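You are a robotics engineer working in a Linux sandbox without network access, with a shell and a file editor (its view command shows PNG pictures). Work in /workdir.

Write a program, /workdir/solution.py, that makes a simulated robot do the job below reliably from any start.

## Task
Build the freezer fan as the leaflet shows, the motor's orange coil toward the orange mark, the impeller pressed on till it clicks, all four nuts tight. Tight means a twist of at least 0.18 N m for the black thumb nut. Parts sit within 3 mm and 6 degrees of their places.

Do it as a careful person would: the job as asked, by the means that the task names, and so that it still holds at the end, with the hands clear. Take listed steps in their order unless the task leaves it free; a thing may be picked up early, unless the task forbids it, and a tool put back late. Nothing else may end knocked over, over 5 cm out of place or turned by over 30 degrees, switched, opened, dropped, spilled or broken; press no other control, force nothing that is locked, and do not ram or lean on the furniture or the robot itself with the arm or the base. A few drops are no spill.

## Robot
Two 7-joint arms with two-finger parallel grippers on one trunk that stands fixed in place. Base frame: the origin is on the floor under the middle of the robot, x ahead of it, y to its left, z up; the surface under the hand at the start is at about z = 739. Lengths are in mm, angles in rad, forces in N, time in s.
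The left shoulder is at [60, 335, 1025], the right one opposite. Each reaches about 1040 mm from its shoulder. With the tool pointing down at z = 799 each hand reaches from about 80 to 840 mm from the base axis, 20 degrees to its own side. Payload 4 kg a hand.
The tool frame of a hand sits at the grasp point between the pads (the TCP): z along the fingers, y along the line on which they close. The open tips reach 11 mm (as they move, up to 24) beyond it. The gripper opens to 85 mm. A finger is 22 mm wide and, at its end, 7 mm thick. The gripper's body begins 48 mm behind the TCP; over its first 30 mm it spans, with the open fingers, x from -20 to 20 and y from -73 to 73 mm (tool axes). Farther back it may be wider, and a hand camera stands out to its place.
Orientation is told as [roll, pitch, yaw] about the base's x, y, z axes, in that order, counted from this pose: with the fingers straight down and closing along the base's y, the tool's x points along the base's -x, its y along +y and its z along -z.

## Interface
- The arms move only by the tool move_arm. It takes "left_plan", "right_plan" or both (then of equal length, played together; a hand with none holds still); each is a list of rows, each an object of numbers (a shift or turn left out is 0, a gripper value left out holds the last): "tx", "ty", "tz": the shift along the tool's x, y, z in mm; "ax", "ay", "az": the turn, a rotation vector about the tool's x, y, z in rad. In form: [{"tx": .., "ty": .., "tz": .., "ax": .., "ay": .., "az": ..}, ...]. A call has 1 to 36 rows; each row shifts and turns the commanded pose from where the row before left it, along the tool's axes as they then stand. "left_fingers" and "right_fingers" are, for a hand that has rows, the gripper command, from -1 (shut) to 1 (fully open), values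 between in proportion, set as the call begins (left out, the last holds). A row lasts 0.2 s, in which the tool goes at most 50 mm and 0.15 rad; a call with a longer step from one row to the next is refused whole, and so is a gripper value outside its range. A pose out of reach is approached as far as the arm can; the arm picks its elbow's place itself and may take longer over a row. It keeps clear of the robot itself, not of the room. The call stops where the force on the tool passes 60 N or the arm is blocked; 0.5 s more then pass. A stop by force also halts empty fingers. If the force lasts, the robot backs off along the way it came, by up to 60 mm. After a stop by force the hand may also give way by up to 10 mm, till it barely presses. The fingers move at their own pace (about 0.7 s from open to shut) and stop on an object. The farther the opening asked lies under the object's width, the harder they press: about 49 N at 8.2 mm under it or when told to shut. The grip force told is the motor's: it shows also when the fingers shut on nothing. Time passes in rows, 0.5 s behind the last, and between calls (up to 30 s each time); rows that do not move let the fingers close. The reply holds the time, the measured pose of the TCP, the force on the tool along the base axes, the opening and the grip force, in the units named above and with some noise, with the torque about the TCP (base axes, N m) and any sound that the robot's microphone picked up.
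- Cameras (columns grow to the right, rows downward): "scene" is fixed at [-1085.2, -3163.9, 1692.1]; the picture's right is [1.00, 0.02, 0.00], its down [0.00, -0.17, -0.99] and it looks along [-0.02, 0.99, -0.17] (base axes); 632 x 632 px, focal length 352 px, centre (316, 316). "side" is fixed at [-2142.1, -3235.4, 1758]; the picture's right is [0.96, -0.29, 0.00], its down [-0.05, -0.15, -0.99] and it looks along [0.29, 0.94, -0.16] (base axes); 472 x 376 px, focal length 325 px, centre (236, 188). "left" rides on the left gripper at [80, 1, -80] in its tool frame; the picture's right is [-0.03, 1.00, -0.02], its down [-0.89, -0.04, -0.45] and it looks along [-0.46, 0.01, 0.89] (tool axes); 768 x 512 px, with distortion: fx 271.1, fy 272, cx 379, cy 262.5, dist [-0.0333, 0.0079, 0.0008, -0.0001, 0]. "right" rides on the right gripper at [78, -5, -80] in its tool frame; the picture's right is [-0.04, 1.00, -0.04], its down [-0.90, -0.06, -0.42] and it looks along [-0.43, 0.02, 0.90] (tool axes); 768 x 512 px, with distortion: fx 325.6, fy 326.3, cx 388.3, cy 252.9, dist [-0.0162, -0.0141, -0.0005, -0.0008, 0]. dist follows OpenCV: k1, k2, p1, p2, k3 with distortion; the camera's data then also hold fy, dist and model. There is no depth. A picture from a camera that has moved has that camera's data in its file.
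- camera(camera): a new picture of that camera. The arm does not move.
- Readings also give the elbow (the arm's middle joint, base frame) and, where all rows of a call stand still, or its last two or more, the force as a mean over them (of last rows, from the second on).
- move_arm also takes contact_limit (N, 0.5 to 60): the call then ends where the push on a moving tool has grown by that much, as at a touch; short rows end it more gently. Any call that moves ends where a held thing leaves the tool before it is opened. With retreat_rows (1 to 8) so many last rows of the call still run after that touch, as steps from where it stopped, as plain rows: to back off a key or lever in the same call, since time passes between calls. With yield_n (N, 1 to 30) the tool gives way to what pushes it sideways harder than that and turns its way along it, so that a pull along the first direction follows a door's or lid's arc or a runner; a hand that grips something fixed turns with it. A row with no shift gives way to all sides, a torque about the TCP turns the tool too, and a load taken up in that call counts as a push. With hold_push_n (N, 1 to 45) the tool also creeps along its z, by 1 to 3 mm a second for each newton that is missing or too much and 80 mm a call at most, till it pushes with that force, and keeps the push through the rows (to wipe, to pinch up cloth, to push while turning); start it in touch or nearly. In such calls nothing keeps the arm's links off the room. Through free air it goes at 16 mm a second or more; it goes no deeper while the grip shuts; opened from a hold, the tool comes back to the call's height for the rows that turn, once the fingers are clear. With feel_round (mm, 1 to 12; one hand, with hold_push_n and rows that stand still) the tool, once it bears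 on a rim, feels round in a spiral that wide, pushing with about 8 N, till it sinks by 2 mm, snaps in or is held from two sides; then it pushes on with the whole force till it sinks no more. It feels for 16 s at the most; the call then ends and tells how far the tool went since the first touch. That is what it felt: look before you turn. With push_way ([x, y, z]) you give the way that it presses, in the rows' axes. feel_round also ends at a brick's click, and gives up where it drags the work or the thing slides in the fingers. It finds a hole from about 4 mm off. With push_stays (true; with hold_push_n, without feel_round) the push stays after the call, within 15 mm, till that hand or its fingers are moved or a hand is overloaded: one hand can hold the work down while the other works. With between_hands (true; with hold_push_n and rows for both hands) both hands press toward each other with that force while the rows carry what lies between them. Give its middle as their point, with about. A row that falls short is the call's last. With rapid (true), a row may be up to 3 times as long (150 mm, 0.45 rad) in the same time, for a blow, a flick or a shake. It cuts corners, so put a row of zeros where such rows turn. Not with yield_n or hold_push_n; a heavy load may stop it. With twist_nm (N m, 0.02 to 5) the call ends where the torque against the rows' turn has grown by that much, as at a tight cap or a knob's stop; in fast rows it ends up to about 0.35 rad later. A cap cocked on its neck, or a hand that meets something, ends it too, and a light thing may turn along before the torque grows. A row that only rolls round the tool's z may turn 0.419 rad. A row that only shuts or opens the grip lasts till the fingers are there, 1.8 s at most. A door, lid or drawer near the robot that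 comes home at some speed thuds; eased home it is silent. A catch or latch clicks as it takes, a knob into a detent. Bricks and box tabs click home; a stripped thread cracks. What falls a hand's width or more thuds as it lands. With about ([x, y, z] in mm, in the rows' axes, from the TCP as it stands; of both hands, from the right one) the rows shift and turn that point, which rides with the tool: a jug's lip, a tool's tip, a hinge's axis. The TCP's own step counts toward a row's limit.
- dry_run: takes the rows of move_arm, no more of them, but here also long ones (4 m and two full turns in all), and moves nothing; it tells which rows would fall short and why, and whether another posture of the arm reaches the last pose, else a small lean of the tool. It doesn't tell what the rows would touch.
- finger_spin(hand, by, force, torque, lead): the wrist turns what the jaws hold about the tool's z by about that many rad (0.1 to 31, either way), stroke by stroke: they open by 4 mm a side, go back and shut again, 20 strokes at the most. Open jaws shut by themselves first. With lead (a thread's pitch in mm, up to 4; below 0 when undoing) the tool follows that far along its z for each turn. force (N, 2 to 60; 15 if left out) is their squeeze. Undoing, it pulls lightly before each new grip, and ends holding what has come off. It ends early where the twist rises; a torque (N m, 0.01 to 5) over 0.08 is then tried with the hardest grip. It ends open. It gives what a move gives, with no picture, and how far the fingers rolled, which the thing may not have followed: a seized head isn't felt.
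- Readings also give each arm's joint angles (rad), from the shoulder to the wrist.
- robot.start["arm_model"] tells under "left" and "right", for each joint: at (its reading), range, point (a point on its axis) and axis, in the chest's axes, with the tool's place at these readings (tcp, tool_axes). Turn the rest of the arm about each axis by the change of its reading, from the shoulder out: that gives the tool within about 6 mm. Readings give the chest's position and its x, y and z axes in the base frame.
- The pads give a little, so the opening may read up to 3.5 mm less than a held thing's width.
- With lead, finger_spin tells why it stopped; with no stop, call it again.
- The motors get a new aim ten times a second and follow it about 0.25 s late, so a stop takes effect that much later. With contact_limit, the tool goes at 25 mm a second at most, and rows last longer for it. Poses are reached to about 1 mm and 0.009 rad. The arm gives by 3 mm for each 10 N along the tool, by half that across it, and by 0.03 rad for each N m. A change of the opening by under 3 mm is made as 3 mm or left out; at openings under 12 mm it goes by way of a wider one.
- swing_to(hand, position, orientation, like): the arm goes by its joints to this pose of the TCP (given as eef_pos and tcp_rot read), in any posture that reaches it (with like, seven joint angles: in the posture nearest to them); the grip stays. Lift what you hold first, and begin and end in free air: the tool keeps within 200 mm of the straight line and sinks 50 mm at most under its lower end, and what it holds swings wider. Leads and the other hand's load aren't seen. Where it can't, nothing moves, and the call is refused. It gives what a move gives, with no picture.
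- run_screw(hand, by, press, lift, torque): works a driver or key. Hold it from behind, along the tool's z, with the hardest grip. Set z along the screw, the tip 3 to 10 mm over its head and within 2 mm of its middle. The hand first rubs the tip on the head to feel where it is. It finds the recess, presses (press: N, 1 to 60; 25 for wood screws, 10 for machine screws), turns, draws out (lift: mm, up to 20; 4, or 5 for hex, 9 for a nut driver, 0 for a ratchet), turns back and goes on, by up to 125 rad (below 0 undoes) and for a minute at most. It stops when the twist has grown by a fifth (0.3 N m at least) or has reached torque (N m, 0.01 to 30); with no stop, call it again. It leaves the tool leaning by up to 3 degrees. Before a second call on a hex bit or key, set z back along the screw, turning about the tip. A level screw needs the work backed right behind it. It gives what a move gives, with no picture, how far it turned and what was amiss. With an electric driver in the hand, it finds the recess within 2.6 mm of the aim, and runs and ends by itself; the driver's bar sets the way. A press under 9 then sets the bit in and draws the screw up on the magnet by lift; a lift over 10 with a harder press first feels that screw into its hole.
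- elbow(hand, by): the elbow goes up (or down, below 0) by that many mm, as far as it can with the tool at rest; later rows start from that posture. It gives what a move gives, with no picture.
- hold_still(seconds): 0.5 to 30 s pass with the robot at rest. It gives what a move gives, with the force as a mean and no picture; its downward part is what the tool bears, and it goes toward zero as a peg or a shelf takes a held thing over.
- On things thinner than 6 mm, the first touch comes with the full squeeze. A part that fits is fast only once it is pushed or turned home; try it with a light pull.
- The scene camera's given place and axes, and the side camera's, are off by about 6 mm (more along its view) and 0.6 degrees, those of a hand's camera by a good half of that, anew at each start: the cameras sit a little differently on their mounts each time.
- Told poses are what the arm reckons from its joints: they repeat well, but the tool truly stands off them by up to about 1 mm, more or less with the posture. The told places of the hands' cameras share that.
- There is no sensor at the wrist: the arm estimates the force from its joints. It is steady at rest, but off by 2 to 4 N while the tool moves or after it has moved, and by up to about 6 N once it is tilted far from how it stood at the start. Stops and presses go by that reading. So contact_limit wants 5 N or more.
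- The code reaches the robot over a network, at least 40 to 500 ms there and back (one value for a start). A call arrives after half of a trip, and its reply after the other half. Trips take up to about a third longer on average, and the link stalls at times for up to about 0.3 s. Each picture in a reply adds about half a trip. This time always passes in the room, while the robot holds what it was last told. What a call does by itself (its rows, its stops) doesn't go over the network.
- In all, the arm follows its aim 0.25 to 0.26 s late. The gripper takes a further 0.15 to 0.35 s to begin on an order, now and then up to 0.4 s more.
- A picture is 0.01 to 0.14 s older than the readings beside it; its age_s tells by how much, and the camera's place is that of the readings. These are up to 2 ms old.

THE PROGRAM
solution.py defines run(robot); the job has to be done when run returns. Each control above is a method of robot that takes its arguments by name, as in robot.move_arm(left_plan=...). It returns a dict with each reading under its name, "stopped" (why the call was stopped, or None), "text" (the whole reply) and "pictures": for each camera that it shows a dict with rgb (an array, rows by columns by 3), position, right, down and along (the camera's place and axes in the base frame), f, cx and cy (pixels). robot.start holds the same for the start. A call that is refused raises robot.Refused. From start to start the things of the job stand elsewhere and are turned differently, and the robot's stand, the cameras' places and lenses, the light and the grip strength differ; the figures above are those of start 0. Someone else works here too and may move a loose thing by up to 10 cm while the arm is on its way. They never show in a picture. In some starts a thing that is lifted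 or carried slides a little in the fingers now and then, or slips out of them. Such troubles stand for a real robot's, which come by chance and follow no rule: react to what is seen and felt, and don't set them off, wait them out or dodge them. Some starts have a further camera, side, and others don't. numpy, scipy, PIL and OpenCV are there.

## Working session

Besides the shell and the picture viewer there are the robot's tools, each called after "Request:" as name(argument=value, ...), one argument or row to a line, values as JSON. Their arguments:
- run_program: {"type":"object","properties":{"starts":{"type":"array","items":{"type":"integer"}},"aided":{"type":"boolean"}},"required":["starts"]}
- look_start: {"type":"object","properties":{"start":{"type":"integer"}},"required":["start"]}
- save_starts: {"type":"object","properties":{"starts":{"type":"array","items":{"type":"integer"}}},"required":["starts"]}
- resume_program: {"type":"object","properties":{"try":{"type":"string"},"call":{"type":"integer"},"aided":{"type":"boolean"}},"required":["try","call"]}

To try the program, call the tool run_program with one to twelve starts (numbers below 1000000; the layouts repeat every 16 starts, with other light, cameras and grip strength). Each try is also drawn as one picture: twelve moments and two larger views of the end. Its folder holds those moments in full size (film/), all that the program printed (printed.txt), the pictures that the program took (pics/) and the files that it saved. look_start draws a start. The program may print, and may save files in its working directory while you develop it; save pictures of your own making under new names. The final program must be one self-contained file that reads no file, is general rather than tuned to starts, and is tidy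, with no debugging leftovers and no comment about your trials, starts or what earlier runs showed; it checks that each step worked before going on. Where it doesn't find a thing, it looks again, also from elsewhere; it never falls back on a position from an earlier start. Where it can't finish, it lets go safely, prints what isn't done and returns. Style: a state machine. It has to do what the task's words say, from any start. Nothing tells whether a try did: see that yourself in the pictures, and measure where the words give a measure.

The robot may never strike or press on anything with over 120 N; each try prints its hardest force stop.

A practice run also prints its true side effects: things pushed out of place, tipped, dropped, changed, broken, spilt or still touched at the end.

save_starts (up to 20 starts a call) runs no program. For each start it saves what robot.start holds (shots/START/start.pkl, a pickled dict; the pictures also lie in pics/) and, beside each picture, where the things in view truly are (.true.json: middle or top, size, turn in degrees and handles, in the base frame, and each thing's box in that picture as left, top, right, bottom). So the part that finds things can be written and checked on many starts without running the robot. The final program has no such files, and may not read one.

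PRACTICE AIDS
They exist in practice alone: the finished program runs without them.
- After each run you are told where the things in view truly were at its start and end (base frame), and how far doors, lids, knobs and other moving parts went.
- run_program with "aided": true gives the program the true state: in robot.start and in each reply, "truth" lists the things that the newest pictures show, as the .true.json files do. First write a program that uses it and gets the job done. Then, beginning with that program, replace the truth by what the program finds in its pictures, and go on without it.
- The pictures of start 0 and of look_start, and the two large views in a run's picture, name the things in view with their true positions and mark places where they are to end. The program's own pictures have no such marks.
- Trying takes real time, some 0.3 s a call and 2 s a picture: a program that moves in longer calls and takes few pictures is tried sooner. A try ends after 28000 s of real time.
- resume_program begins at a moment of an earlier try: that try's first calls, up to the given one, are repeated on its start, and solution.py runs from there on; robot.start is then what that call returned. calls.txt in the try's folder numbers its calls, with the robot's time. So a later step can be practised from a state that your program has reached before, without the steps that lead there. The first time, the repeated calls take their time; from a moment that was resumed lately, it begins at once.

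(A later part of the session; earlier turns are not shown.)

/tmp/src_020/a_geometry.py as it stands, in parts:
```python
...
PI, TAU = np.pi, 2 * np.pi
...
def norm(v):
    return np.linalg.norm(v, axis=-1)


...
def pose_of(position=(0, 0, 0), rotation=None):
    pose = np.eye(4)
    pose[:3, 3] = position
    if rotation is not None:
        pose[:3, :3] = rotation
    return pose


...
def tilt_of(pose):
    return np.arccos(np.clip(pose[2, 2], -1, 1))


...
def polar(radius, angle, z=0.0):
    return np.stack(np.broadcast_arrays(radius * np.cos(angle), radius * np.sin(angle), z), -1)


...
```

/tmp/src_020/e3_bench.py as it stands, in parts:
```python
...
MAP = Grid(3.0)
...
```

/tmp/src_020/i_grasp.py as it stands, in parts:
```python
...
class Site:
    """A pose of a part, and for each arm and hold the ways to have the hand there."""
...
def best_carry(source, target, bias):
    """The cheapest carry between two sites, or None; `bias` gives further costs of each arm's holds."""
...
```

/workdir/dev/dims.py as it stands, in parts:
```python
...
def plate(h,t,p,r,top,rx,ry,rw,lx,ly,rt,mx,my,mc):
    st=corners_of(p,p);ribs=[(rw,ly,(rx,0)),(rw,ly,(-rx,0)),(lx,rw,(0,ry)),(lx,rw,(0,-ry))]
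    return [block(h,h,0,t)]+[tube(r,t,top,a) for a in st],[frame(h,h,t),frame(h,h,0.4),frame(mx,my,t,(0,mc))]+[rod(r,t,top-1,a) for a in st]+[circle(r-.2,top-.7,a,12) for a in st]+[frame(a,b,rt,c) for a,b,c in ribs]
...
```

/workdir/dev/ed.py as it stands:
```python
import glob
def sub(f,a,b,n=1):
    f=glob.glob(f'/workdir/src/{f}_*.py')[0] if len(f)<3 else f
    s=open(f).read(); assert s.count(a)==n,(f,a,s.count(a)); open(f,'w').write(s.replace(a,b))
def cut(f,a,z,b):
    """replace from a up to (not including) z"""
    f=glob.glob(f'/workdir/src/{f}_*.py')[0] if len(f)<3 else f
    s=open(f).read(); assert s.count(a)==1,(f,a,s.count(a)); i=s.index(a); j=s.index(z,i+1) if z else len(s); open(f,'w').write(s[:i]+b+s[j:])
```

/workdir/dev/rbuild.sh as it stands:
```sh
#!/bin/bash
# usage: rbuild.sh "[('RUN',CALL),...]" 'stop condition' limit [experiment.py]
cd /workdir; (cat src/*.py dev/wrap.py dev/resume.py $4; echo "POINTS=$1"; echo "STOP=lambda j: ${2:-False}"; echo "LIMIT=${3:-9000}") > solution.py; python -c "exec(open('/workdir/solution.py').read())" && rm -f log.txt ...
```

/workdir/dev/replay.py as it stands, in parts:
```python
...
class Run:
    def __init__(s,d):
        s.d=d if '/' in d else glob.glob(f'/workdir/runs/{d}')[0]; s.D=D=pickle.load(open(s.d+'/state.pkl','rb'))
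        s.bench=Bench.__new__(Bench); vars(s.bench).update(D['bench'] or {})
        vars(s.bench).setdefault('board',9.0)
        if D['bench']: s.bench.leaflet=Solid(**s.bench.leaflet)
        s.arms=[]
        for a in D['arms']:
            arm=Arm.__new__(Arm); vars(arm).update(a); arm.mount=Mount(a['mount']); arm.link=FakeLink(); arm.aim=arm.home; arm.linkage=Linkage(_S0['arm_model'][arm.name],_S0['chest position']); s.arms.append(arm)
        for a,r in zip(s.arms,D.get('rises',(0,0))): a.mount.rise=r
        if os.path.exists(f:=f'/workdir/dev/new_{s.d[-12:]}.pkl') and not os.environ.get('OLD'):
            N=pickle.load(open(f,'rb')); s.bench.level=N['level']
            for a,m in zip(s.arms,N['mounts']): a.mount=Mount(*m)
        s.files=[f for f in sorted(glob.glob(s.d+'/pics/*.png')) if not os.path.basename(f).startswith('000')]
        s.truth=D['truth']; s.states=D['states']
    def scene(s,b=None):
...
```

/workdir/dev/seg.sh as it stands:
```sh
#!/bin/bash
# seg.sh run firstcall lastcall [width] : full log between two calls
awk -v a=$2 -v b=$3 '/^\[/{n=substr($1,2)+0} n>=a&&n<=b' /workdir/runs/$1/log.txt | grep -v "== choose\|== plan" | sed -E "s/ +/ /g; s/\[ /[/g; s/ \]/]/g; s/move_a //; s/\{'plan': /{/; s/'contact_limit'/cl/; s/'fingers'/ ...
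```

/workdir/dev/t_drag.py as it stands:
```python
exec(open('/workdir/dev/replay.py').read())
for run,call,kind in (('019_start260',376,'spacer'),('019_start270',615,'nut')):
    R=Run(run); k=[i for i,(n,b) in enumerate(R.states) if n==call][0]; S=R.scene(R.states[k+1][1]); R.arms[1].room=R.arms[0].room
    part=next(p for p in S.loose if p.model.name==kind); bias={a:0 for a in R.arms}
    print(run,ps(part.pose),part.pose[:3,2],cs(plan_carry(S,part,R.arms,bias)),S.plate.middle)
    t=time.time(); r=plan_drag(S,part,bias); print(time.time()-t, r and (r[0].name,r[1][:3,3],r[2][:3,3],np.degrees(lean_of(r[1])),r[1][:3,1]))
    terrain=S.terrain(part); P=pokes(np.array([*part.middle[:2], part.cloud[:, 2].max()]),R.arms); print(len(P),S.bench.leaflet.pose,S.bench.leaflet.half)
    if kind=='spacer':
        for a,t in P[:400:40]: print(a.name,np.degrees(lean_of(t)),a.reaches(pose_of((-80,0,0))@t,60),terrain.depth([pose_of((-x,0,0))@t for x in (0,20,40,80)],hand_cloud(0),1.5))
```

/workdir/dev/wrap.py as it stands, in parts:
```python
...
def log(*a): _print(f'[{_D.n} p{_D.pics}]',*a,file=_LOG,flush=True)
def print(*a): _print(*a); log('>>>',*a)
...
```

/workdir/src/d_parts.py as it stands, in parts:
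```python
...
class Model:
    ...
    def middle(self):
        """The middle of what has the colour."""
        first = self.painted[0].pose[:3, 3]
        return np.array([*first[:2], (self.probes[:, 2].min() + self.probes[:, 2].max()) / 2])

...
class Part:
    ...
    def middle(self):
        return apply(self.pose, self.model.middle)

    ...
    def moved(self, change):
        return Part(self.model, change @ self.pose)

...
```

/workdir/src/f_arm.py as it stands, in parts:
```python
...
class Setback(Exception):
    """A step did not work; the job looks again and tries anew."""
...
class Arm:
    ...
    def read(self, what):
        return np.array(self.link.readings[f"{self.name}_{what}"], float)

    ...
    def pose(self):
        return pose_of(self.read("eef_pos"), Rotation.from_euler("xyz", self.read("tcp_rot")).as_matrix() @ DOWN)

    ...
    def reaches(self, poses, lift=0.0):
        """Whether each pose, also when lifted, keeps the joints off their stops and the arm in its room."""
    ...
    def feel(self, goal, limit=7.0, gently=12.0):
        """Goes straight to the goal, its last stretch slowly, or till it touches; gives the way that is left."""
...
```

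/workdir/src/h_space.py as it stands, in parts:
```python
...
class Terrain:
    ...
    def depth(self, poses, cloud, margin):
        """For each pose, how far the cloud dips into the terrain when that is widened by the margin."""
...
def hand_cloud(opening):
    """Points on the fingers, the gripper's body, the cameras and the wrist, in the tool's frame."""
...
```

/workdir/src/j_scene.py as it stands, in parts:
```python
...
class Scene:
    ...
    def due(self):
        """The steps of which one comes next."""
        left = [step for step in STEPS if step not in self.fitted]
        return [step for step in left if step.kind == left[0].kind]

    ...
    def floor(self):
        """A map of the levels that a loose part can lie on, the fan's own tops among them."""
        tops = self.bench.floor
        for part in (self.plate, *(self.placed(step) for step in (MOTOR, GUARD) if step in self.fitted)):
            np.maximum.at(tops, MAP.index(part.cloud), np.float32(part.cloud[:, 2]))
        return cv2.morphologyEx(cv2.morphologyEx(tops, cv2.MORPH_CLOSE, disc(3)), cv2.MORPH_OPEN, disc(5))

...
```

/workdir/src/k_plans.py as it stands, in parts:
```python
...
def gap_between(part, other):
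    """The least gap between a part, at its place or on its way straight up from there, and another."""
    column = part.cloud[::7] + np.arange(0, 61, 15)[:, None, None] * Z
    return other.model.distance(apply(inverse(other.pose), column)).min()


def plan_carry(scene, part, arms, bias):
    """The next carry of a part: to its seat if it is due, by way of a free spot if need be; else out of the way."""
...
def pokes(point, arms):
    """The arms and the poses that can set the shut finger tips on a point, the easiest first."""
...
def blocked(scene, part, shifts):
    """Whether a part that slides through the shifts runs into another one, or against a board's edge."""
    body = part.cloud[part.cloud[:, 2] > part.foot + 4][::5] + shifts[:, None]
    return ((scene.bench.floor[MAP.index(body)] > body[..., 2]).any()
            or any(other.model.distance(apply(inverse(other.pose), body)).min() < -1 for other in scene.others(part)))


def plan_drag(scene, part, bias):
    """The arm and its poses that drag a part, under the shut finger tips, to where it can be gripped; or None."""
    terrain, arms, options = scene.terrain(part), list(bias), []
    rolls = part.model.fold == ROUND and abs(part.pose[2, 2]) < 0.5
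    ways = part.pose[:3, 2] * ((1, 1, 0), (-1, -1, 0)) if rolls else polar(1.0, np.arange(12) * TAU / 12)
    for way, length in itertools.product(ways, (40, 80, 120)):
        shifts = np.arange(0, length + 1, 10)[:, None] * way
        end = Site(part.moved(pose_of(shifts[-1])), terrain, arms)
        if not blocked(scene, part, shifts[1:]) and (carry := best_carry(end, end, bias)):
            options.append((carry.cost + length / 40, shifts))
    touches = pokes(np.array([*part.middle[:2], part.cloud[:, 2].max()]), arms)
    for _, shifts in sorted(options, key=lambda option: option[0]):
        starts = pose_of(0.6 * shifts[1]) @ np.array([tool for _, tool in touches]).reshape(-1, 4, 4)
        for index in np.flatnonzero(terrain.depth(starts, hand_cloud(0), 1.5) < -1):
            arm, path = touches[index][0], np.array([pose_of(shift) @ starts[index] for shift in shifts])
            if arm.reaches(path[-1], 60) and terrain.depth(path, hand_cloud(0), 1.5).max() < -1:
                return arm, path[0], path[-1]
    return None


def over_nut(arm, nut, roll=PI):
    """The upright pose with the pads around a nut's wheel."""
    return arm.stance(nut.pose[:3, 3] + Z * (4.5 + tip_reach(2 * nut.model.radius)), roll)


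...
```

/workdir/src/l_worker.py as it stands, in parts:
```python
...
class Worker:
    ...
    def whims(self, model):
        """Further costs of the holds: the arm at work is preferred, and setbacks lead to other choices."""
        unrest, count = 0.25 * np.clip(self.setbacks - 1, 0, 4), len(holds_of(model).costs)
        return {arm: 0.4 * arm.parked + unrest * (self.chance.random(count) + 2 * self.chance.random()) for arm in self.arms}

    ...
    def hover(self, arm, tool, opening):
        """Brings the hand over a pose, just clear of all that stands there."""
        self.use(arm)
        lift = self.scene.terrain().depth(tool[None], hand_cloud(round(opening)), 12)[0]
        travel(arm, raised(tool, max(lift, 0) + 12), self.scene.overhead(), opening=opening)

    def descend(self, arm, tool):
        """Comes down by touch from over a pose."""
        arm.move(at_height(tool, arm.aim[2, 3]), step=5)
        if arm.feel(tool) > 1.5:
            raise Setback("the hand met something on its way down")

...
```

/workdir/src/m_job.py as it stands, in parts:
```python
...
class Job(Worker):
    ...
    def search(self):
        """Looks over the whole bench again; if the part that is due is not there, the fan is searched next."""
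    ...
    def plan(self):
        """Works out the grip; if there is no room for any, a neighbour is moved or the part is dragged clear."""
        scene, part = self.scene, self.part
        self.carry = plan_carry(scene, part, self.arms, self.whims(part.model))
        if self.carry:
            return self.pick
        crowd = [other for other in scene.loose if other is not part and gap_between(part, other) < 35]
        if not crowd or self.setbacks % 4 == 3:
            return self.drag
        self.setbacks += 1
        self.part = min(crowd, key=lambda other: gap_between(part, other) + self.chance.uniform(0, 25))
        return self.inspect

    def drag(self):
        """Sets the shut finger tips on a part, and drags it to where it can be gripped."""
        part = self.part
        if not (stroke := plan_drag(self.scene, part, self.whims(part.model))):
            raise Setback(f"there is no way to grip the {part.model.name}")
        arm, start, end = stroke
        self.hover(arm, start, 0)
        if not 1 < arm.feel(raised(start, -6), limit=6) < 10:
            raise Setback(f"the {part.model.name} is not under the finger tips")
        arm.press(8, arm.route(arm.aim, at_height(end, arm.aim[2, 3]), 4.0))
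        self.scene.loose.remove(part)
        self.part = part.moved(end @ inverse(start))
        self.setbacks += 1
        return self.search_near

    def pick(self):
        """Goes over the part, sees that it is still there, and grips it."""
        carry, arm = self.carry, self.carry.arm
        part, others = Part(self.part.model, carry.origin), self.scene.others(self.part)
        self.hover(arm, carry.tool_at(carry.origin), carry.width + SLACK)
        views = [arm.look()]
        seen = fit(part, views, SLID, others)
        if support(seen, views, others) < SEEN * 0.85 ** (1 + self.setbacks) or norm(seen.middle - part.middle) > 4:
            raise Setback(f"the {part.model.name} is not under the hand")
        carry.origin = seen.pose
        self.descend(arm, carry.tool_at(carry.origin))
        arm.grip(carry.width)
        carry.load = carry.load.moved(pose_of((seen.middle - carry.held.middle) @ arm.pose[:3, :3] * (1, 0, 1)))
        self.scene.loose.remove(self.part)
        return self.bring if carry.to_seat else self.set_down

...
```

```bash
cd /workdir; dev/seg.sh 021_start260 376 430 170 | grep -v "track:"
```

```text
[376 p0] == inspect
[377 p0] 881.3 l {24 f: 1.0} [882.0 178.2 848.3] [-0.127 0.431 2.536] F [0.4 3.4 1.1] Mz -0.32 w 85.2 0.0
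[379 p1] 887.7 l {26 f: 1.0} [881.6 158.9 851.7] [0.398 -0.21 -1.421] F [-1.5 2.2 1.3] Mz -0.14 w 85.2 0.1
[381 p2] 891.9 l {15 f: 1.0} [872.9 180.7 885.4] [0.363 0.272 -2.494] F [-0.6 4.3 -0.3] Mz -0.34 w 85.2 0.0
[382 p3] identify: spacer [906. 154.8 755.4] y-4.7 t87.0 moved 0.9 s=0.55 TRUTH d=[-0.7 -0.2 -0.3] y88.0 t90
[382 p3] plan_carry: NONE
[382 p3] == drag
[383 p3] 896.7 l {3} [872.0 181.0 931.3] [0.363 0.271 -2.494] F [0.5 2.0 -1.1] Mz -0.13 w 85.2 0.1
[384 p3] 901.8 l {21 f: -1.0} [915.0 152.5 859.2] [-0.53 0.29 1.712] F [1.7 2.2 -1.2] Mz -0.13 w 0.0 39.2
[385 p3] 906.9 l {20 cl: 6} [915.9 153.5 790.8] [-0.531 0.29 1.714] F [-0.3 3.0 1.8] Mz -0.21 w 0.0 38.9 row 20: TOUCH
[386 p3] 911.8 l {21 'hold_push_n': 8 } [839.7 152.7 773.0] [-0.55 0.298 1.7] F [4.0 2.8 7.3] Mz -0.22 w 0.0 38.4
[386 p3] == search_near
[387 p3] 913.2 l {3} [836.6 153.1 846.2] [-0.532 0.298 1.705] F [-0.7 2.1 -0.4] Mz -0.16 w 0.0 39.2
[388 p3] 915.8 l {9 f: 1.0} [778.5 155.6 944.8] [-0.396 0.209 1.723] F [0.5 3.1 0.0] Mz -0.27 w 84.8 0.0
[390 p4] 917.7 l elbow {'by': 300} [778.7 155.2 944.4] [-0.394 0.209 1.723] F [-1.9 1.5 -0.9] Mz -0.17 w 84.8 0.0 left hand out of reach approached as far as the arm can:
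[391 p4] 921.6 l {16 f: 1.0} [823.5 235.5 938.9] [0.426 0.136 -2.819] F [-0.3 1.5 0.8] Mz -0.09 w 84.8 0.2
[393 p5] 925.1 l {12 f: 1.0} [763.7 154.0 941.0] [0.438 0.11 -1.487] F [1.2 1.4 0.1] Mz -0.15 w 84.8 0.2
[395 p6] 929.5 l {16 f: 1.0} [794.5 181.8 950.3] [0.051 0.44 2.948] F [-0.3 3.0 0.4] Mz -0.21 w 84.8 0.1
[397 p7] 931.7 l {5 f: 1.0} [794.0 124.7 949.9] [-0.283 0.36 2.768] F [-0.1 2.4 -0.4] Mz -0.21 w 84.8 0.2
[398 p8] caught: NONE
[398 p8] take_stock: 
 shroud [687. 119.3 757.3] y22.1 t0.2 TRUTH d=[0.1 0.2 -0.6] y-68.0 t0
 guard [727.2 -279.8 757.7] y64.4 t0.1 TRUTH d=[0.2 0.2 0.2] y-116.0 t0
 nut [752.7 -463.6 757.5] y0.7 t1.2 TRUTH d=[0.6 0.3 0.4] y91.0 t0
 nut [649.1 -436.6 757.3] y1.3 t0.8 TRUTH d=[0.1 0.3 0.3] y-78.0 t0
 nut [547.6 -367.3 757.3] y-0.0 t1.2 TRUTH d=[-0.5 0.7 0.3] y-109.0 t0
 nut [509.5 -396.8 757.5] y-1.2 t0.9 TRUTH d=[0.4 0.2 0.4] y-176.0 t0
 spacer [891.3 153.4 747.8] y13.7 t0.7 TRUTH d=[0.1 0.5 -0.8] y125.0 t0
[398 p8] == inspect
[399 p8] 947.2 l {5 f: 1.0} [841.3 147.2 863.8] [-0.274 0.361 2.781] F [0.4 1.8 -0.4] Mz -0.12 w 84.8 0.1
[401 p9] 950.8 l {12 f: 1.0} [839.3 163.6 862.8] [0.437 0.124 -2.143] F [-0.3 2.3 0.0] Mz -0.23 w 84.8 0.0
[403 p10] 953.0 l {5 f: 1.0} [838.5 136.2 861.8] [0.241 0.377 -2.23] F [-0.2 2.0 -0.9] Mz -0.2 w 84.8 0.0
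[404 p11] identify: spacer [890.6 153.5 748.6] y12.2 t0.0 moved 0.9 s=0.79 TRUTH d=[-0.4 0.5 -0.1] y125.0 t0
[404 p11] plan_carry: left cost 2.53 seat True w18.3 load [-8.87 0. 31.89] lean [30.01 30.05] to [630.6 -113.5 755.] y-54.1 t0.0
[404 p11] == pick
[405 p11] 956.1 l {2} [838.6 136.4 868.9] [0.243 0.377 -2.229] F [0.4 1.6 -0.8] Mz -0.22 w 84.8 0.2
[406 p11] 960.4 l {17 f: -0.33} [883.3 158.0 865.8] [-0.002 0.524 2.567] F [0.7 1.7 -0.5] Mz -0.17 w 28.8 0.0
[408 p12] 962.0 l {2} [884.5 158.3 865.8] [-0.001 0.525 2.567] F [-0.1 2.6 1.4] Mz -0.19 w 28.8 0.1
[409 p12] 966.1 l {16 cl: 7.0} [884.6 158.3 804.1] [-0.002 0.525 2.559] F [-1.0 0.6 -1.1] Mz 0.03 w 28.8 0.2
[410 p12] 968.2 l {5 f: -0.78} [884.6 158.3 804.4] [-0.003 0.525 2.559] F [-0.9 0.6 -0.8] Mz 0.01 w 18.8 39.6
[410 p12] == bring
[411 p12] 974.2 l {26} [623.5 -117.1 941.2] [0.005 0.524 -2.513] F [-1.2 3.1 -2.2] Mz -0.26 w 18.8 39.6
[412 p13] in_hand: shift [-0.06 -0.34 -0.03] turn [0.04 0.04 0.5] s=0.73 TRUTH d=[-0.1 0.8 -0.3] y-166.0 t0
[412 p13] line_up: off [-0.12 0.89 130.31]
[413 p13] 976.6 l {4} [623.2 -117.5 920.7] [0.005 0.523 -2.506] F [0.3 0.5 -1.4] Mz -0.05 w 18.8 39.5
[414 p14] in_hand: shift [0.07 -0.2 0.02] turn [0.03 0. 0.39] s=0.72 TRUTH d=[-0.5 0.6 0.2] y-165.0 t0
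[414 p14] line_up: off [-0.47 0.8 109.89]
[414 p14] == insert
[415 p14] 978.5 l {2} [623.6 -118.4 915.2] [0.005 0.523 -2.506] F [0.3 0.8 -0.5] Mz -0.01 w 18.8 39.4
[416 p14] 981.1 l {9 cl: 7.0} [623.9 -118.5 898.5] [0.005 0.524 -2.498] F [-0.6 0.7 -1.1] Mz -0.11 w 18.8 39.5
[417 p15] in_hand: shift [-0.14 -0.17 -0.04] turn [-0. -0.07 0.04] s=0.78 TRUTH d=[-1. 0.7 0.] y-165.0 t0
[417 p15] line_up: off [0.05 -0.01 87.62]
[418 p15] 987.6 l {23 cl: 7.0} [624.4 -118.2 811.0] [0.013 0.522 -2.493] F [0.5 1.9 0.0] Mz 0.07 w 18.8 39.9 row 23: TOUCH
[419 p15] 989.7 l {5 f: -0.33} [624.5 -119.3 811.2] [0.013 0.522 -2.493] F [-1.1 1.5 1.2] Mz -0.11 w 28.4 0.0
[419 p15] == check
[420 p15] 991.2 l elbow {'by': 300} [624.5 -119.5 811.3] [0.013 0.52 -2.493] F [1.0 2.1 0.3] Mz -0.13 w 28.4 0.1 left hand out of reach approached as far as the arm can: 
[421 p15] 996.3 l {21} [290.0 313.9 1061.1] [0.0 0.002 3.052] F [0.5 0.0 0.2] Mz -0.03 w 28.4 0.0
[422 p15] 999.6 r {13 f: 1.0} [615.9 -132.7 879.0] [-0.192 0.113 3.046] F [-1.1 -2.8 0.8] Mz 0.04 w 85.2 0.0
[424 p16] 1005.6 r {24 f: 1.0} [609.1 -119.5 880.3] [0.197 -0.098 -0.82] F [-0.9 -2.9 0.0] Mz -0.03 w 85.2 0.1
[426 p17] 1009.3 r {12 f: 1.0} [644.2 -95.6 879.5] [-0.136 -0.169 -1.532] F [-2.3 -1.2 0.3] Mz 0.05 w 85.2 0.1
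[427 p18] seated: spacer True off [0.8 0.4 -0.4] y-6.9 t0.1 s=0.69 TRUTH d=[-0.3 -0. 0.] y-164.0 t0
[427 p18] >>> spacer fitted
[427 p18] == retire
[428 p18] 1015.2 r {20} [289.8 -314.4 1061.0] [0.007 -0.002 -3.052] F [-1.6 -0.6 0.1] Mz -0.1 w 85.2 0.1
[428 p18] == report
[428 p18] >>> Not done: 1 x shroud not fitted 1 x guard not fitted 4 x nut not fitted 4 x nut not tight
```

Request:
resume_program(
  try="019_start270",
  call=615,
  aided=true,
)

```text
start 270: the program ran to its end; ended at 1695 s after 128 calls; force stops 0; side effects: none; picture: runs/022_start270/film.png
truly, at the start (base frame, mm): fan base plate middle [707.0, -83.0, 795.0], turned -130.0 degrees; motor cushion middle [504.0, 144.0, 755.0], turned -93.0 degrees; fan motor middle [485.0, 219.0, 780.0], turned -7.0 degrees; drip ring middle [669.0, 274.0, 753.0], turned -44.0 degrees; fan shroud middle [713.0, 114.0, 766.0], turned 159.0 degrees; fan guard middle [611.0, -331.0, 756.0], turned 164.0 degrees; fan spacer middle [559.0, 259.0, 772.0], turned 139.0 degrees; fan spacer middle [596.0, 203.0, 772.0], turned 31.0 degrees; fan spacer middle [573.0, 342.0, 772.0], turned -37.0 degrees; fan spacer middle [742.0, 257.0, 772.0], turned 157.0 degrees; fan impeller middle [482.0, -244.0, 762.0], turned 10.0 degrees; black thumb nut middle [500.0, -334.0, 755.0], turned 42.0 degrees; black thumb nut middle [437.0, -321.0, 755.0], turned 99.0 degrees; black thumb nut middle [527.0, -433.0, 755.0], turned 43.0 degrees; black thumb nut middle [591.0, -482.0, 755.0], turned 123.0 degrees; fan motor board middle [611.0, 222.0, 744.0], turned -93.0 degrees
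truly, at the end (base frame, mm): fan base plate middle [595.0, -83.0, 795.0], turned -130.0 degrees; motor cushion middle [596.0, -83.0, 753.0], turned 50.0 degrees; fan motor middle [590.0, -78.0, 783.0], turned -130.0 degrees; drip ring middle [597.0, -83.0, 792.0], turned -82.0 degrees; fan shroud middle [596.0, -84.0, 813.0], turned 140.0 degrees; fan guard middle [595.0, -84.0, 839.0], turned -130.0 degrees; fan spacer middle [604.0, -169.0, 771.0], turned 5.0 degrees; fan spacer middle [588.0, 2.0, 771.0], turned 22.0 degrees; fan spacer middle [681.0, -76.0, 771.0], turned -103.0 degrees; fan spacer middle [510.0, -92.0, 771.0], turned 121.0 degrees; fan impeller middle [596.0, -83.0, 812.0], turned 33.0 degrees; cleaning cupboard first door middle [193.0, 534.0, 953.0], turned to 0.0 degrees (shut 0.0, open 95.0); fan guard board middle [562.0, -343.0, 744.0], turned -102.0 degrees
truly, parts that move: cleaning cupboard first door turns from 0 (shut) to 95 (open) degrees: 0 at the start, 0 to 0 on the way, 0 at the end
Not done: 1 x nut not fitted, 4 x nut not tight
```

```bash
cd /workdir; grep -v "move_a\|track:\|== choose" runs/022_start270/log.txt | cut -c1-170 | head -60; grep -B2 -A1 "hold_push" runs/022_start270/log.txt | sed -E "s/'push_way': \[[^]]*\]//" | cut -c1-200
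```

```text
[615 p0] == inspect  sim 1267.4 real 1062 cpu 1 mem 111
[621 p3]  identify: nut [ 660.  -115.3  760.7] y178.9 t179.2 moved 0.9 s=0.62 TRUTH d=[-0.  -0.3  0.4] y-112.0 t180 (2.5s)
[621 p3] == plan  sim 1275.3 real 1072 cpu 4 mem 181
[621 p3]  plan_carry: NONE (1.3s)
[621 p3] == drag  sim 1275.3 real 1074 cpu 6 mem 214
[625 p3] == search_near  sim 1293.7 real 1095 cpu 8 mem 216
[636 p8]  seated: nut False off [ 2.3 -2.9  0. ] y2.0 t3.1 s=0.15 TRUTH d=[17.5 37.5 93.5] y-112.0 t180 (2.2s)
[636 p8]  caught: NONE (18.8s)
[636 p8]  take_stock: 
      nut [ 660.6 -115.3  743.8] y0.2 t0.7 TRUTH d=[ 0.5 -1.3 -2. ] y-112.0 t180 (1.9s)
[636 p8] == inspect  sim 1310.0 real 1131 cpu 31 mem 253
[642 p11]  identify: nut [ 660.  -115.4  760.1] y176.1 t178.9 moved 1.7 s=0.58 TRUTH d=[ 57.1  53.7 -93.2] y113.0 t0 (2.7s)
[642 p11] == plan  sim 1341.0 real 1155 cpu 34 mem 259
[642 p11]  plan_carry: NONE (1.4s)
[642 p11] == drag  sim 1341.0 real 1156 cpu 35 mem 263
[646 p11] == search_near  sim 1363.3 real 1182 cpu 37 mem 263
[657 p16]  seated: nut False off [-0.8  1.1 -5.3] y-3.3 t3.9 s=0.18 TRUTH d=[21.9 37.9 88.2] y-113.0 t180 (2.3s)
[657 p16]  caught: NONE (20.4s)
[657 p16]  take_stock: 
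      nut [ 660.3 -115.2  760.4] y175.6 t179.1 TRUTH d=[ 0.3 -1.1  0.1] y-113.0 t180 (2.0s)
[657 p16] == inspect  sim 1379.7 real 1220 cpu 62 mem 267
[663 p19]  identify: nut [ 659.9 -115.1  760.4] y172.9 t178.6 moved 0.3 s=0.57 TRUTH d=[ 57.   54.1 -92.9] y113.0 t0 (2.5s)
[663 p19] == plan  sim 1413.2 real 1245 cpu 65 mem 268
[663 p19]  plan_carry: NONE (1.3s)
[663 p19] == drag  sim 1413.2 real 1246 cpu 66 mem 273
[667 p19] == search_near  sim 1434.2 real 1270 cpu 68 mem 273
[678 p24]  seated: nut False off [ 0.  -3.8 -1.3] y0.0 t8.3 s=0.17 TRUTH d=[18.6 39.2 92.1] y-112.0 t180 (2.5s)
[678 p24]  caught: NONE (20.0s)
[678 p24]  take_stock: 
      nut [ 660.3 -115.4  760.5] y-179.7 t179.0 TRUTH d=[ 0.3 -1.3  0.2] y-112.0 t180 (2.0s)
[678 p24] == inspect  sim 1450.6 real 1307 cpu 93 mem 273
[684 p27]  identify: nut [ 659.8 -115.   760. ] y177.0 t178.1 moved 0.6 s=0.56 TRUTH d=[ 57.1  54.1 -93.3] y113.0 t0 (2.8s)
[684 p27] == plan  sim 1483.4 real 1331 cpu 96 mem 273
[684 p27]  plan_carry: NONE (1.4s)
[684 p27] == drag  sim 1483.4 real 1333 cpu 97 mem 273
[688 p27] == search_near  sim 1505.8 real 1356 cpu 99 mem 273
[699 p32]  seated: nut False off [-0.8  0.9 -5.1] y-7.8 t3.0 s=0.18 TRUTH d=[21.8 37.8 88.4] y-112.0 t180 (2.6s)
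[699 p32]  caught: NONE (21.2s)
[699 p32]  take_stock: 
      nut [ 660.1 -115.   760.1] y179.0 t179.2 TRUTH d=[ 0.1 -0.9 -0.2] y-112.0 t180 (2.1s)
[699 p32] == inspect  sim 1522.5 real 1395 cpu 126 mem 273
[705 p35]  identify: nut [ 659.8 -115.3  759.7] y171.2 t178.3 moved 0.5 s=0.58 TRUTH d=[ 57.   53.9 -93.6] y113.0 t0 (2.8s)
[705 p35] == plan  sim 1557.5 real 1420 cpu 129 mem 277
[705 p35]  plan_carry: NONE (1.3s)
[705 p35] == drag  sim 1557.5 real 1422 cpu 130 mem 277
[709 p35] == search_near  sim 1578.8 real 1444 cpu 132 mem 277
[720 p40]  seated: nut False off [ 8.7  8.1 -2.7] y0.2 t0.9 s=0.15 TRUTH d=[22.5 25.5 90.9] y-112.0 t180 (2.3s)
[720 p40]  caught: NONE (19.8s)
[720 p40]  take_stock: 
      nut [ 659.8 -115.   759.9] y179.0 t178.8 TRUTH d=[ 0.8 -0.9 -0.4] y-112.0 t180 (2.0s)
[720 p40] == inspect  sim 1595.3 real 1479 cpu 156 mem 277
[726 p43]  identify: nut [ 659.6 -115.4  760.5] y173.3 t178.5 moved 0.7 s=0.58 TRUTH d=[ 56.7  53.8 -92.8] y113.0 t0 (2.8s)
[726 p43] == plan  sim 1627.8 real 1503 cpu 159 mem 277
[726 p43]  plan_carry: NONE (1.5s)
[726 p43] == drag  sim 1627.8 real 1504 cpu 161 mem 277
[730 p43] == search_near  sim 1651.3 real 1528 cpu 163 mem 277
[741 p48]  seated: nut False off [-12.7   1.2   2.2] y0.3 t4.0 s=0.16 TRUTH d=[30.4 46.3 95.7] y-112.0 t180 (2.3s)
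[741 p48]  caught: NONE (19.5s)
[741 p48]  take_stock: 
      nut [ 659.8 -115.2  760.3] y178.6 t179.2 TRUTH d=[ 0.8 -1.1  0. ] y-112.0 t180 (2.0s)
[623 p3]    1286.0 r move_a {'plan': 13, 'fingers': -1.0} [667.3, -127.1, 867.8] [-0.475, -0.606, 2.618] F [1.6, -0.6, -0.3] Mz 0.35 w 0.0 74.6  (2.5s)
[624 p3]    1291.1 r move_a {'plan': 22, 'contact_limit': 6} [669.2, -128.7, 782.7] [-0.475, -0.604, 2.618] F [1.0, -1.8, 2.3] Mz 0.21 w 0.0 75.2 stopped in row 22 (right hand): TOUCH (7.6s)
[625 p3]    1293.7 r move_a {'plan': 10, 'hold_push_n': 8, } [700.7, -145.7, 763.9] [-0.478, -0.607, 2.623] F [-4.1, 1.4, 6.7] Mz 0.12 w 0.0 74.6  (4.9s)
[625 p3] == search_near  sim 1293.7 real 1095 cpu 8 mem 216
--
[644 p11]    1355.5 r move_a {'plan': 30, 'fingers': -1.0} [667.6, -128.2, 868.0] [-0.471, -0.604, 2.614] F [0.6, -0.8, 0.4] Mz 0.07 w 0.0 70.7  (6.2s)
[645 p11]    1360.8 r move_a {'plan': 22, 'contact_limit': 6} [668.9, -127.4, 783.3] [-0.478, -0.602, 2.62] F [-0.4, -2.3, 0.8] Mz -0.01 w 0.0 71.3 stopped in row 22 (right hand): TOUCH (8.1s)
[646 p11]    1363.3 r move_a {'plan': 10, 'hold_push_n': 8, } [701.4, -144.4, 763.9] [-0.476, -0.614, 2.629] F [-2.7, 1.2, 7.0] Mz 0.25 w 0.0 70.7  (5.3s)
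[646 p11] == search_near  sim 1363.3 real 1182 cpu 37 mem 263
--
[665 p19]    1426.5 r move_a {'plan': 30, 'fingers': -1.0} [668.4, -127.5, 867.0] [-0.475, -0.604, 2.62] F [1.5, 0.1, 2.4] Mz 0.34 w 0.0 73.1  (5.8s)
[666 p19]    1431.5 r move_a {'plan': 22, 'contact_limit': 6} [668.2, -127.6, 783.2] [-0.48, -0.6, 2.623] F [1.7, -2.1, 5.6] Mz 0.39 w 0.0 72.9  (6.4s)
[667 p19]    1434.2 r move_a {'plan': 11, 'hold_push_n': 8, } [700.9, -145.3, 763.9] [-0.48, -0.607, 2.626] F [-3.1, 2.0, 6.1] Mz 0.14 w 0.0 72.7  (5.7s)
[667 p19] == search_near  sim 1434.2 real 1270 cpu 68 mem 273
--
[686 p27]    1497.9 r move_a {'plan': 34, 'fingers': -1.0} [667.8, -127.5, 867.6] [-0.473, -0.609, 2.618] F [0.1, 0.5, 1.5] Mz 0.23 w 0.0 73.7  (5.5s)
[687 p27]    1503.2 r move_a {'plan': 23, 'contact_limit': 6} [669.7, -128.1, 782.2] [-0.473, -0.609, 2.62] F [0.0, -0.8, 3.4] Mz 0.27 w 0.0 73.5 stopped in row 23 (right hand): TOUCH (7.5s)
[688 p27]    1505.8 r move_a {'plan': 10, 'hold_push_n': 8, } [701.4, -145.3, 763.9] [-0.482, -0.604, 2.625] F [-4.0, -0.5, 7.1] Mz 0.09 w 0.0 74.3  (4.1s)
[688 p27] == search_near  sim 1505.8 real 1356 cpu 99 mem 273
--
[707 p35]    1571.1 r move_a {'plan': 30, 'fingers': -1.0} [667.7, -127.0, 867.8] [-0.473, -0.609, 2.618] F [0.8, -1.3, -1.0] Mz 0.05 w 0.0 68.6  (5.2s)
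[708 p35]    1576.0 r move_a {'plan': 22, 'contact_limit': 6} [668.4, -127.2, 783.5] [-0.471, -0.607, 2.618] F [1.6, 0.9, 2.2] Mz 0.36 w 0.0 68.2 stopped in row 22 (right hand): TOUCH (7.3s)
[709 p35]    1578.8 r move_a {'plan': 10, 'hold_push_n': 8, } [702.0, -145.7, 763.8] [-0.48, -0.604, 2.621] F [-4.0, 0.2, 8.5] Mz 0.03 w 0.0 67.9  (3.6s)
[709 p35] == search_near  sim 1578.8 real 1444 cpu 132 mem 277
--
[728 p43]    1643.6 r move_a {'plan': 34, 'fingers': -1.0} [667.4, -127.9, 867.5] [-0.478, -0.609, 2.616] F [0.9, -1.5, 1.2] Mz 0.16 w 0.0 53.8  (6.7s)
[729 p43]    1648.6 r move_a {'plan': 22, 'contact_limit': 6} [667.7, -127.7, 782.6] [-0.476, -0.604, 2.622] F [1.4, -1.4, 5.9] Mz 0.27 w 0.0 52.9  (5.7s)
[730 p43]    1651.3 r move_a {'plan': 11, 'hold_push_n': 8, } [701.2, -146.4, 763.7] [-0.475, -0.609, 2.623] F [-2.0, 0.1, 5.2] Mz 0.16 w 0.0 53.7  (4.9s)
[730 p43] == search_near  sim 1651.3 real 1528 cpu 163 mem 277
```

```bash
cd /workdir && python - <<'E'
import glob,re,numpy as np
for f in sorted(glob.glob('runs/01[3-9]_*/log.txt')):
    L=open(f).read().split('\n'); plate=None; kind=None; o=None
    for i,l in enumerate(L):
        m=re.search(r'(?:track: True|measure_plate:) \[([^]]*)\]',l)
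        if m: plate=np.array(m[1].split(),float)
        m=re.search(r'identify: ([a-z ]+) \[([^]]*)\]',l)
        if m: kind=m[1]; o=np.array(m[2].split(),float)
        if 'left the tool' in l and 'move_a' in l:
            p=np.array(eval(re.search(r'\} (\[[^]]*\])',l)[1]))
            print(f[5:17],l.split()[0],kind,re.search(r"'plan': (\d+)",l)[1],re.search(r'row (\d+)',l)[1],'z',p[2],'from fan',None if plate is None else round(np.linalg.norm((p-plate)[:2])),'from origin',None if o is None else round(np.linalg.norm((p-o)[:2])),[x[-60:] for x in L if '>>>' in x][-1])
E
ls -d runs/01[3-9]_* | wc -l; grep -c "is not where it was seen\|not under the hand" runs/01[789]_*/log.txt | grep -v ":0" | tr '\n' ' '
```

```text
015_start164 [142 cushion 36 5 z 877.5 from fan 211 from origin 3 , nut not tight, nut not tight, nut not tight, nut not tight
015_start166 [607 nut 24 14 z 849.1 from fan 222 from origin 176 , nut not tight, nut not tight, nut not tight, nut not tight
015_start175 [232 impeller 22 13 z 914.1 from fan 134 from origin 152 : nut not tight, nut not tight, nut not tight, nut not tight
017_start164 [379 guard 22 9 z 900.0 from fan 206 from origin 66  1 x guard not fitted, 4 x nut not fitted, 4 x nut not tight
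017_start164 [409 guard 4 4 z 894.8 from fan 1 from origin 240  1 x guard not fitted, 4 x nut not fitted, 4 x nut not tight
017_start169 [460 nut 24 4 z 810.3 from fan 413 from origin 10 [526 p202] >>> Traceback (most recent call last):
017_start171 [95 None 5 3 z 768.8 from fan 1 from origin None [514 p194] >>> Traceback (most recent call last):
019_start257 [403 nut 23 12 z 832.4 from fan 269 from origin 159 [1179 p315] >>> The fan is built.
019_start257 [485 nut 27 9 z 819.0 from fan 288 from origin 114 [1179 p315] >>> The fan is built.
019_start259 [113 cushion 24 10 z 885.2 from fan 160 from origin 77 [875 p245] >>> The fan is built.
019_start263 [102 cushion 36 29 z 899.4 from fan 32 from origin 236 [825 p224] >>> The fan is built.
019_start270 [440 guard 21 4 z 860.2 from fan 248 from origin 0 66 p304] >>> Not done: 1 x nut not fitted, 4 x nut not tight
44
runs/017_start160/log.txt:2 runs/017_start165/log.txt:1 runs/017_start170/log.txt:2 runs/018_start165/log.txt:2 runs/018_start168/log.txt:1 runs/018_start173/log.txt:1 runs/019_start256/log.txt:1 runs/019_start257/log.txt:1 runs/019_start259/log.txt:2 runs/019_start260/log.txt:2 runs/019_start262/log.txt:1 runs/019_start270/log.txt:1 
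```

```bash
cd /workdir && python - <<'E'
exec(open('dev/ed.py').read())
cut('k','def plan_drag','def over_nut','''def plan_shove(scene, part, bias):
    """The arm, and its first and last pose, that shoves a part with shut fingers to where it can be gripped; or None."""
    terrain, with_part, arms, options = scene.terrain(part), scene.terrain(), list(bias), []
    for way, length in itertools.product(polar(1.0, np.arange(16) * TAU / 16), (35, 70, 110)):
        end = Site(part.moved(pose_of(length * way)), terrain, arms)
        if not blocked(scene, part, np.linspace(0.1, 1, 10)[:, None] * length * way) and (carry := best_carry(end, end, bias)):
            options.append((carry.cost + length / 40, way, length))
    touches = pokes(np.array([*part.middle[:2], part.foot + 7]), arms)
    tools = np.reshape([tool for _, tool in touches], (-1, 4, 4))
    for (_, way, length), gap in itertools.product(sorted(options, key=lambda option: option[0]), (9, 18, 27)):
        back = ((part.cloud - part.middle) @ way).min()
        starts = pose_of((back - gap) * way) @ tools
        for index in np.flatnonzero(with_part.depth(starts, hand_cloud(0), 1.5) < -1):
            arm, tool = touches[index]
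            path = np.array([pose_of(gone * way) @ tool for gone in back + np.linspace(-gap, length, 15)])
            if arm.reaches(path, 60).all() and terrain.depth(path, hand_cloud(0), 1.5).max() < -1:
                return arm, path[0], path[-1]
    return None


''')
cut('m','    def drag(self','    def pick(self','''    def shove(self):
        """Shoves a part with the shut fingers to where it can be gripped."""
        part = self.part
        if not (stroke := plan_shove(self.scene, part, self.whims(part.model))):
            raise Setback(f"there is no way to grip the {part.model.name}")
        arm, start, end = stroke
        self.hover(arm, start, 0)
        self.descend(arm, start)
        arm.feel(end)
        self.scene.loose.remove(part)
        self.setbacks += 1
        return self.search_near

''')
sub('m','return self.drag','return self.shove')
sub('m','the part is dragged clear','the part is shoved clear')
s=open('/workdir/dev/t_drag.py').read(); open('/workdir/dev/t_drag.py','w').write(s[:s.index('    terrain=S.terrain')].replace('plan_drag','plan_shove'))
E
python dev/t_drag.py
```

```text
019_start260 [906.3 154.5 755.1] y-7.7 t87.0 [ 1.   -0.01  0.05] NONE [582.44 -47.14 752.93]
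3.1392383575439453 ('left', array([958.89, 178.79, 775.37]), array([877.59, 145.12, 775.37]), np.float64(51.566201561774086), array([-0.22, -0.88,  0.42]))
019_start270 [ 660.1 -115.2  744.6] y0.4 t0.0 [-0. -0.  1.] NONE [595.41 -84.45 743.1 ]
10.244052410125732 None
```

```bash
cd /workdir && cat > dev/t_mc.py <<'E'
exec(open('/workdir/dev/replay.py').read())
rng=np.random.default_rng(int(sys.argv[2])); N=Counter()
for d in sorted(glob.glob('/workdir/runs/'+sys.argv[1])):
    R=Run(d)
    if len(R.states)<5: continue
    R.arms[1].room=R.arms[0].room; bias={a:0 for a in R.arms}; seen=set()
    for n,b in R.states[::-1]:
        S=R.scene(b)
        if not S.due or len(S.fitted) in seen: continue
        seen.add(len(S.fitted))
        part=next((p for p in S.loose if p.model.name==S.due[0].kind),None)
        if not part: continue
        for k in range(3):
            for _ in range(50):
                sh=polar(rng.uniform(40,100)*(k>0),rng.uniform(0,TAU)); q=part.moved(pose_of(sh))
                fl=S.bench.floor[MAP.index(q.cloud)]
                q=q.moved(pose_of(Z*(fl.max()-q.foot)))
                if k==0 or fl.min()==fl.max() and S.bench.top[MAP.index(q.cloud)].all() and S.terrain(part).depth(q.pose[None],q.model.cloud,4.5)[0]<10: break
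            else: continue
            if k==0: q=part
            i=S.loose.index(part); S.loose[i]=q
            c=plan_carry(S,q,R.arms,bias); N[k>0,'direct' if c and c.to_seat else 'via' if c else 'none']+=1
            if not c:
                crowd=[o.model.name for o in S.loose if o is not q and gap_between(q,o)<35]; r=plan_shove(S,q,bias)
                print(d[-12:],n,k,q.model.name,q.middle,round(np.degrees(tilt_of(q.pose))),crowd,'fan',round(norm(q.middle-S.plate.middle)),r and (r[0].name,(r[2]-r[1])[:2,3]),flush=True)
            S.loose[i]=part
    print(d[-12:],dict(N),flush=True)
E
(timeout 560 python dev/t_mc.py '019_start2[57]*' 0 > /tmp/mc0.txt 2>&1 &  timeout 560 python dev/t_mc.py '019_start26*' 1 > /tmp/mc1.txt 2>&1; wait); cat /tmp/mc0.txt /tmp/mc1.txt | cut -c1-200
```

```text
019_start256 {(False, 'direct'): 14, (True, 'direct'): 28}
019_start257 {(False, 'direct'): 28, (True, 'direct'): 55, (True, 'via'): 1}
019_start259 {(False, 'direct'): 42, (True, 'direct'): 83, (True, 'via'): 1}
019_start270 764 0 nut [ 660.25 -115.61  751.06] 1 [] fan 72 None
019_start270 {(False, 'direct'): 55, (True, 'direct'): 111, (True, 'via'): 1, (False, 'none'): 1}
019_start260 517 0 spacer [929.6  154.71 756.26] 89 [] fan 401 None
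019_start260 {(False, 'none'): 1, (True, 'via'): 2, (False, 'direct'): 7, (True, 'direct'): 14}
019_start262 {(False, 'none'): 1, (True, 'via'): 2, (False, 'direct'): 21, (True, 'direct'): 41}
019_start263 312 2 spacer [421.94 516.46 764.23] 1 [] fan 525 None
019_start263 {(False, 'none'): 1, (True, 'via'): 2, (False, 'direct'): 35, (True, 'direct'): 68, (True, 'none'): 1}
019_start265 {(False, 'none'): 1, (True, 'via'): 2, (False, 'direct'): 49, (True, 'direct'): 95, (True, 'none'): 1}
019_start266 {(False, 'none'): 1, (True, 'via'): 2, (False, 'direct'): 63, (True, 'direct'): 123, (True, 'none'): 1}
019_start268 {(False, 'none'): 1, (True, 'via'): 2, (False, 'direct'): 77, (True, 'direct'): 151, (True, 'none'): 1}
```

```bash
cd /workdir && dev/rbuild.sh "[('019_start260',376),('019_start270',615)]" 'j.setbacks>5 or len(j.scene.fitted)>getattr(j,"n0",0)>0 or not vars(j).setdefault("n0",len(j.scene.fitted))' 1500
```

```text
built
```

Request:
resume_program(
  try="019_start260",
  call=376,
  aided=true,
)

```text
start 260: the program ran to its end; ended at 1131 s after 130 calls; force stops 0; side effects: none; picture: runs/023_start260/film.png
truly, at the start (base frame, mm): fan base plate middle [676.0, -96.0, 802.0], turned -100.0 degrees; motor cushion middle [542.0, 124.0, 764.0], turned -91.0 degrees; fan motor middle [579.0, 229.0, 789.0], turned 22.0 degrees; drip ring middle [579.0, 338.0, 762.0], turned 63.0 degrees; fan shroud middle [687.0, 119.0, 775.0], turned -68.0 degrees; fan guard middle [727.0, -280.0, 765.0], turned -116.0 degrees; fan spacer middle [503.0, 264.0, 781.0], turned -14.0 degrees; fan spacer middle [778.0, 254.0, 781.0], turned 122.0 degrees; fan spacer middle [838.0, 137.0, 757.0], turned 88.0 degrees; fan spacer middle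 [681.0, 271.0, 781.0], turned 129.0 degrees; fan impeller middle [552.0, -289.0, 771.0], turned 58.0 degrees; black thumb nut middle [548.0, -368.0, 764.0], turned -109.0 degrees; black thumb nut middle [509.0, -397.0, 764.0], turned -176.0 degrees; black thumb nut middle [649.0, -437.0, 764.0], turned -78.0 degrees; black thumb nut middle [752.0, -464.0, 764.0], turned 91.0 degrees; cleaning cupboard first door middle [223.0, 509.0, 962.0], turned to 0.0 degrees (shut 0.0, open 95.0)
truly, at the end (base frame, mm): fan base plate middle [583.0, -47.0, 802.0], turned -99.0 degrees; motor cushion middle [582.0, -47.0, 762.0], turned 81.0 degrees; fan motor middle [574.0, -46.0, 790.0], turned -99.0 degrees; drip ring middle [582.0, -48.0, 799.0], turned 21.0 degrees; fan shroud middle [687.0, 119.0, 775.0], turned -68.0 degrees; fan guard middle [727.0, -280.0, 765.0], turned -116.0 degrees; fan spacer middle [650.0, 1.0, 778.0], turned -11.0 degrees; fan spacer middle [517.0, -96.0, 778.0], turned 102.0 degrees; fan spacer middle [895.0, 117.0, 757.0], turned 86.0 degrees; fan spacer middle [535.0, 19.0, 778.0], turned 18.0 degrees; fan impeller middle [582.0, -47.0, 818.0], turned 85.0 degrees; black thumb nut middle [548.0, -368.0, 764.0], turned -109.0 degrees; black thumb nut middle [509.0, -397.0, 764.0], turned -176.0 degrees; black thumb nut middle [649.0, -437.0, 764.0], turned -78.0 degrees; black thumb nut middle [752.0, -464.0, 764.0], turned 91.0 degrees; cleaning cupboard first door middle [223.0, 509.0, 962.0], turned to 0.0 degrees (shut 0.0, open 95.0)
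truly, parts that move: cleaning cupboard first door turns from 0 (shut) to 95 (open) degrees: 0 at the start, 0 to 0 on the way, 0 at the end
search: no spacer was found
Traceback (most recent call last):
  File "solution.py", line 2492, in g
    try: return f(j)
                ~^^^
  File "solution.py", line 2193, in inspect
    found = scene.identify(part, self.views_of(part.middle, 155 + part.model.radius / 2, 3))
  File "solution.py", line 2447, in g
    t=_t.process_time(); r=f(*a,**k)
                           ~^^^^^^^^
  File "solution.py", line 1653, in identify
    sunk = floor[MAP.index(best.middle)] + views[0].mount.rise - best.foot
                                           ~~~~~^^^
IndexError: list index out of range
```

```bash
cd /workdir; dev/seg.sh 023_start260 382 390 170 | grep -v "track:"; grep "identify\|>>>\|plan_carry" runs/023_start260/log.txt | cut -c1-170
```

```text
[382 p3] identify: spacer [906.2 154.6 755.2] y-7.9 t86.8 moved 0.9 s=0.54 TRUTH d=[-0.4 -0.4 -0.6] y88.0 t90
[382 p3] plan_carry: NONE
[382 p3] == shove
[383 p3] 899.8 l {3} [872.7 180.8 953.7] [0.365 0.274 -2.501] F [-1.3 1.1 0.3] Mz -0.04 w 85.2 0.0
[384 p3] 900.9 l elbow {'by': 300} [872.7 180.9 952.3] [0.363 0.274 -2.501] F [-0.4 2.7 0.8] Mz -0.08 w 85.2 0.1 left hand out of reach approached as far as the arm can: 
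[385 p3] 903.8 l {7 f: -1.0} [944.9 179.9 973.8] [0.581 0.615 -2.892] F [0.1 5.2 -1.1] Mz -0.46 w 0.0 39.3
[386 p3] 905.2 l elbow {'by': 300} [944.7 179.8 973.5] [0.581 0.616 -2.892] F [0.9 4.7 -0.9] Mz -0.42 w 0.0 39.7 left hand out of reach approached as far as the arm can: 
[387 p3] 906.7 l {3 f: -1.0} [959.4 179.6 939.7] [0.602 0.722 -2.967] F [1.2 4.7 0.0] Mz -0.49 w 0.0 39.5
[388 p3] 908.2 l elbow {'by': 300} [958.5 179.5 937.0] [0.596 0.717 -2.97] F [-2.3 3.8 -0.6] Mz -0.29 w 0.0 39.0 left hand out of reach approached as far as the arm can: 
[389 p3] 910.4 l {3 f: -1.0} [958.2 177.7 822.8] [0.597 0.715 -2.97] F [1.6 4.3 -0.7] Mz -0.52 w 0.0 39.6
[390 p3] 912.0 l {1 f: -1.0} [958.8 178.8 824.3] [0.597 0.715 -2.97] F [-2.0 3.3 -0.4] Mz -0.16 w 0.0 39.2
[382 p3]  identify: spacer [906.2 154.6 755.2] y-7.9 t86.8 moved 0.9 s=0.54 TRUTH d=[-0.4 -0.4 -0.6] y88.0 t90 (1.0s)
[382 p3]  plan_carry: NONE (1.3s)
[450 p26] >>> search: no spacer was found
[506 p52] >>> Traceback (most recent call last):
    found = scene.identify(part, self.views_of(part.middle, 155 + part.model.radius / 2, 3))
  File "solution.py", line 1653, in identify
```

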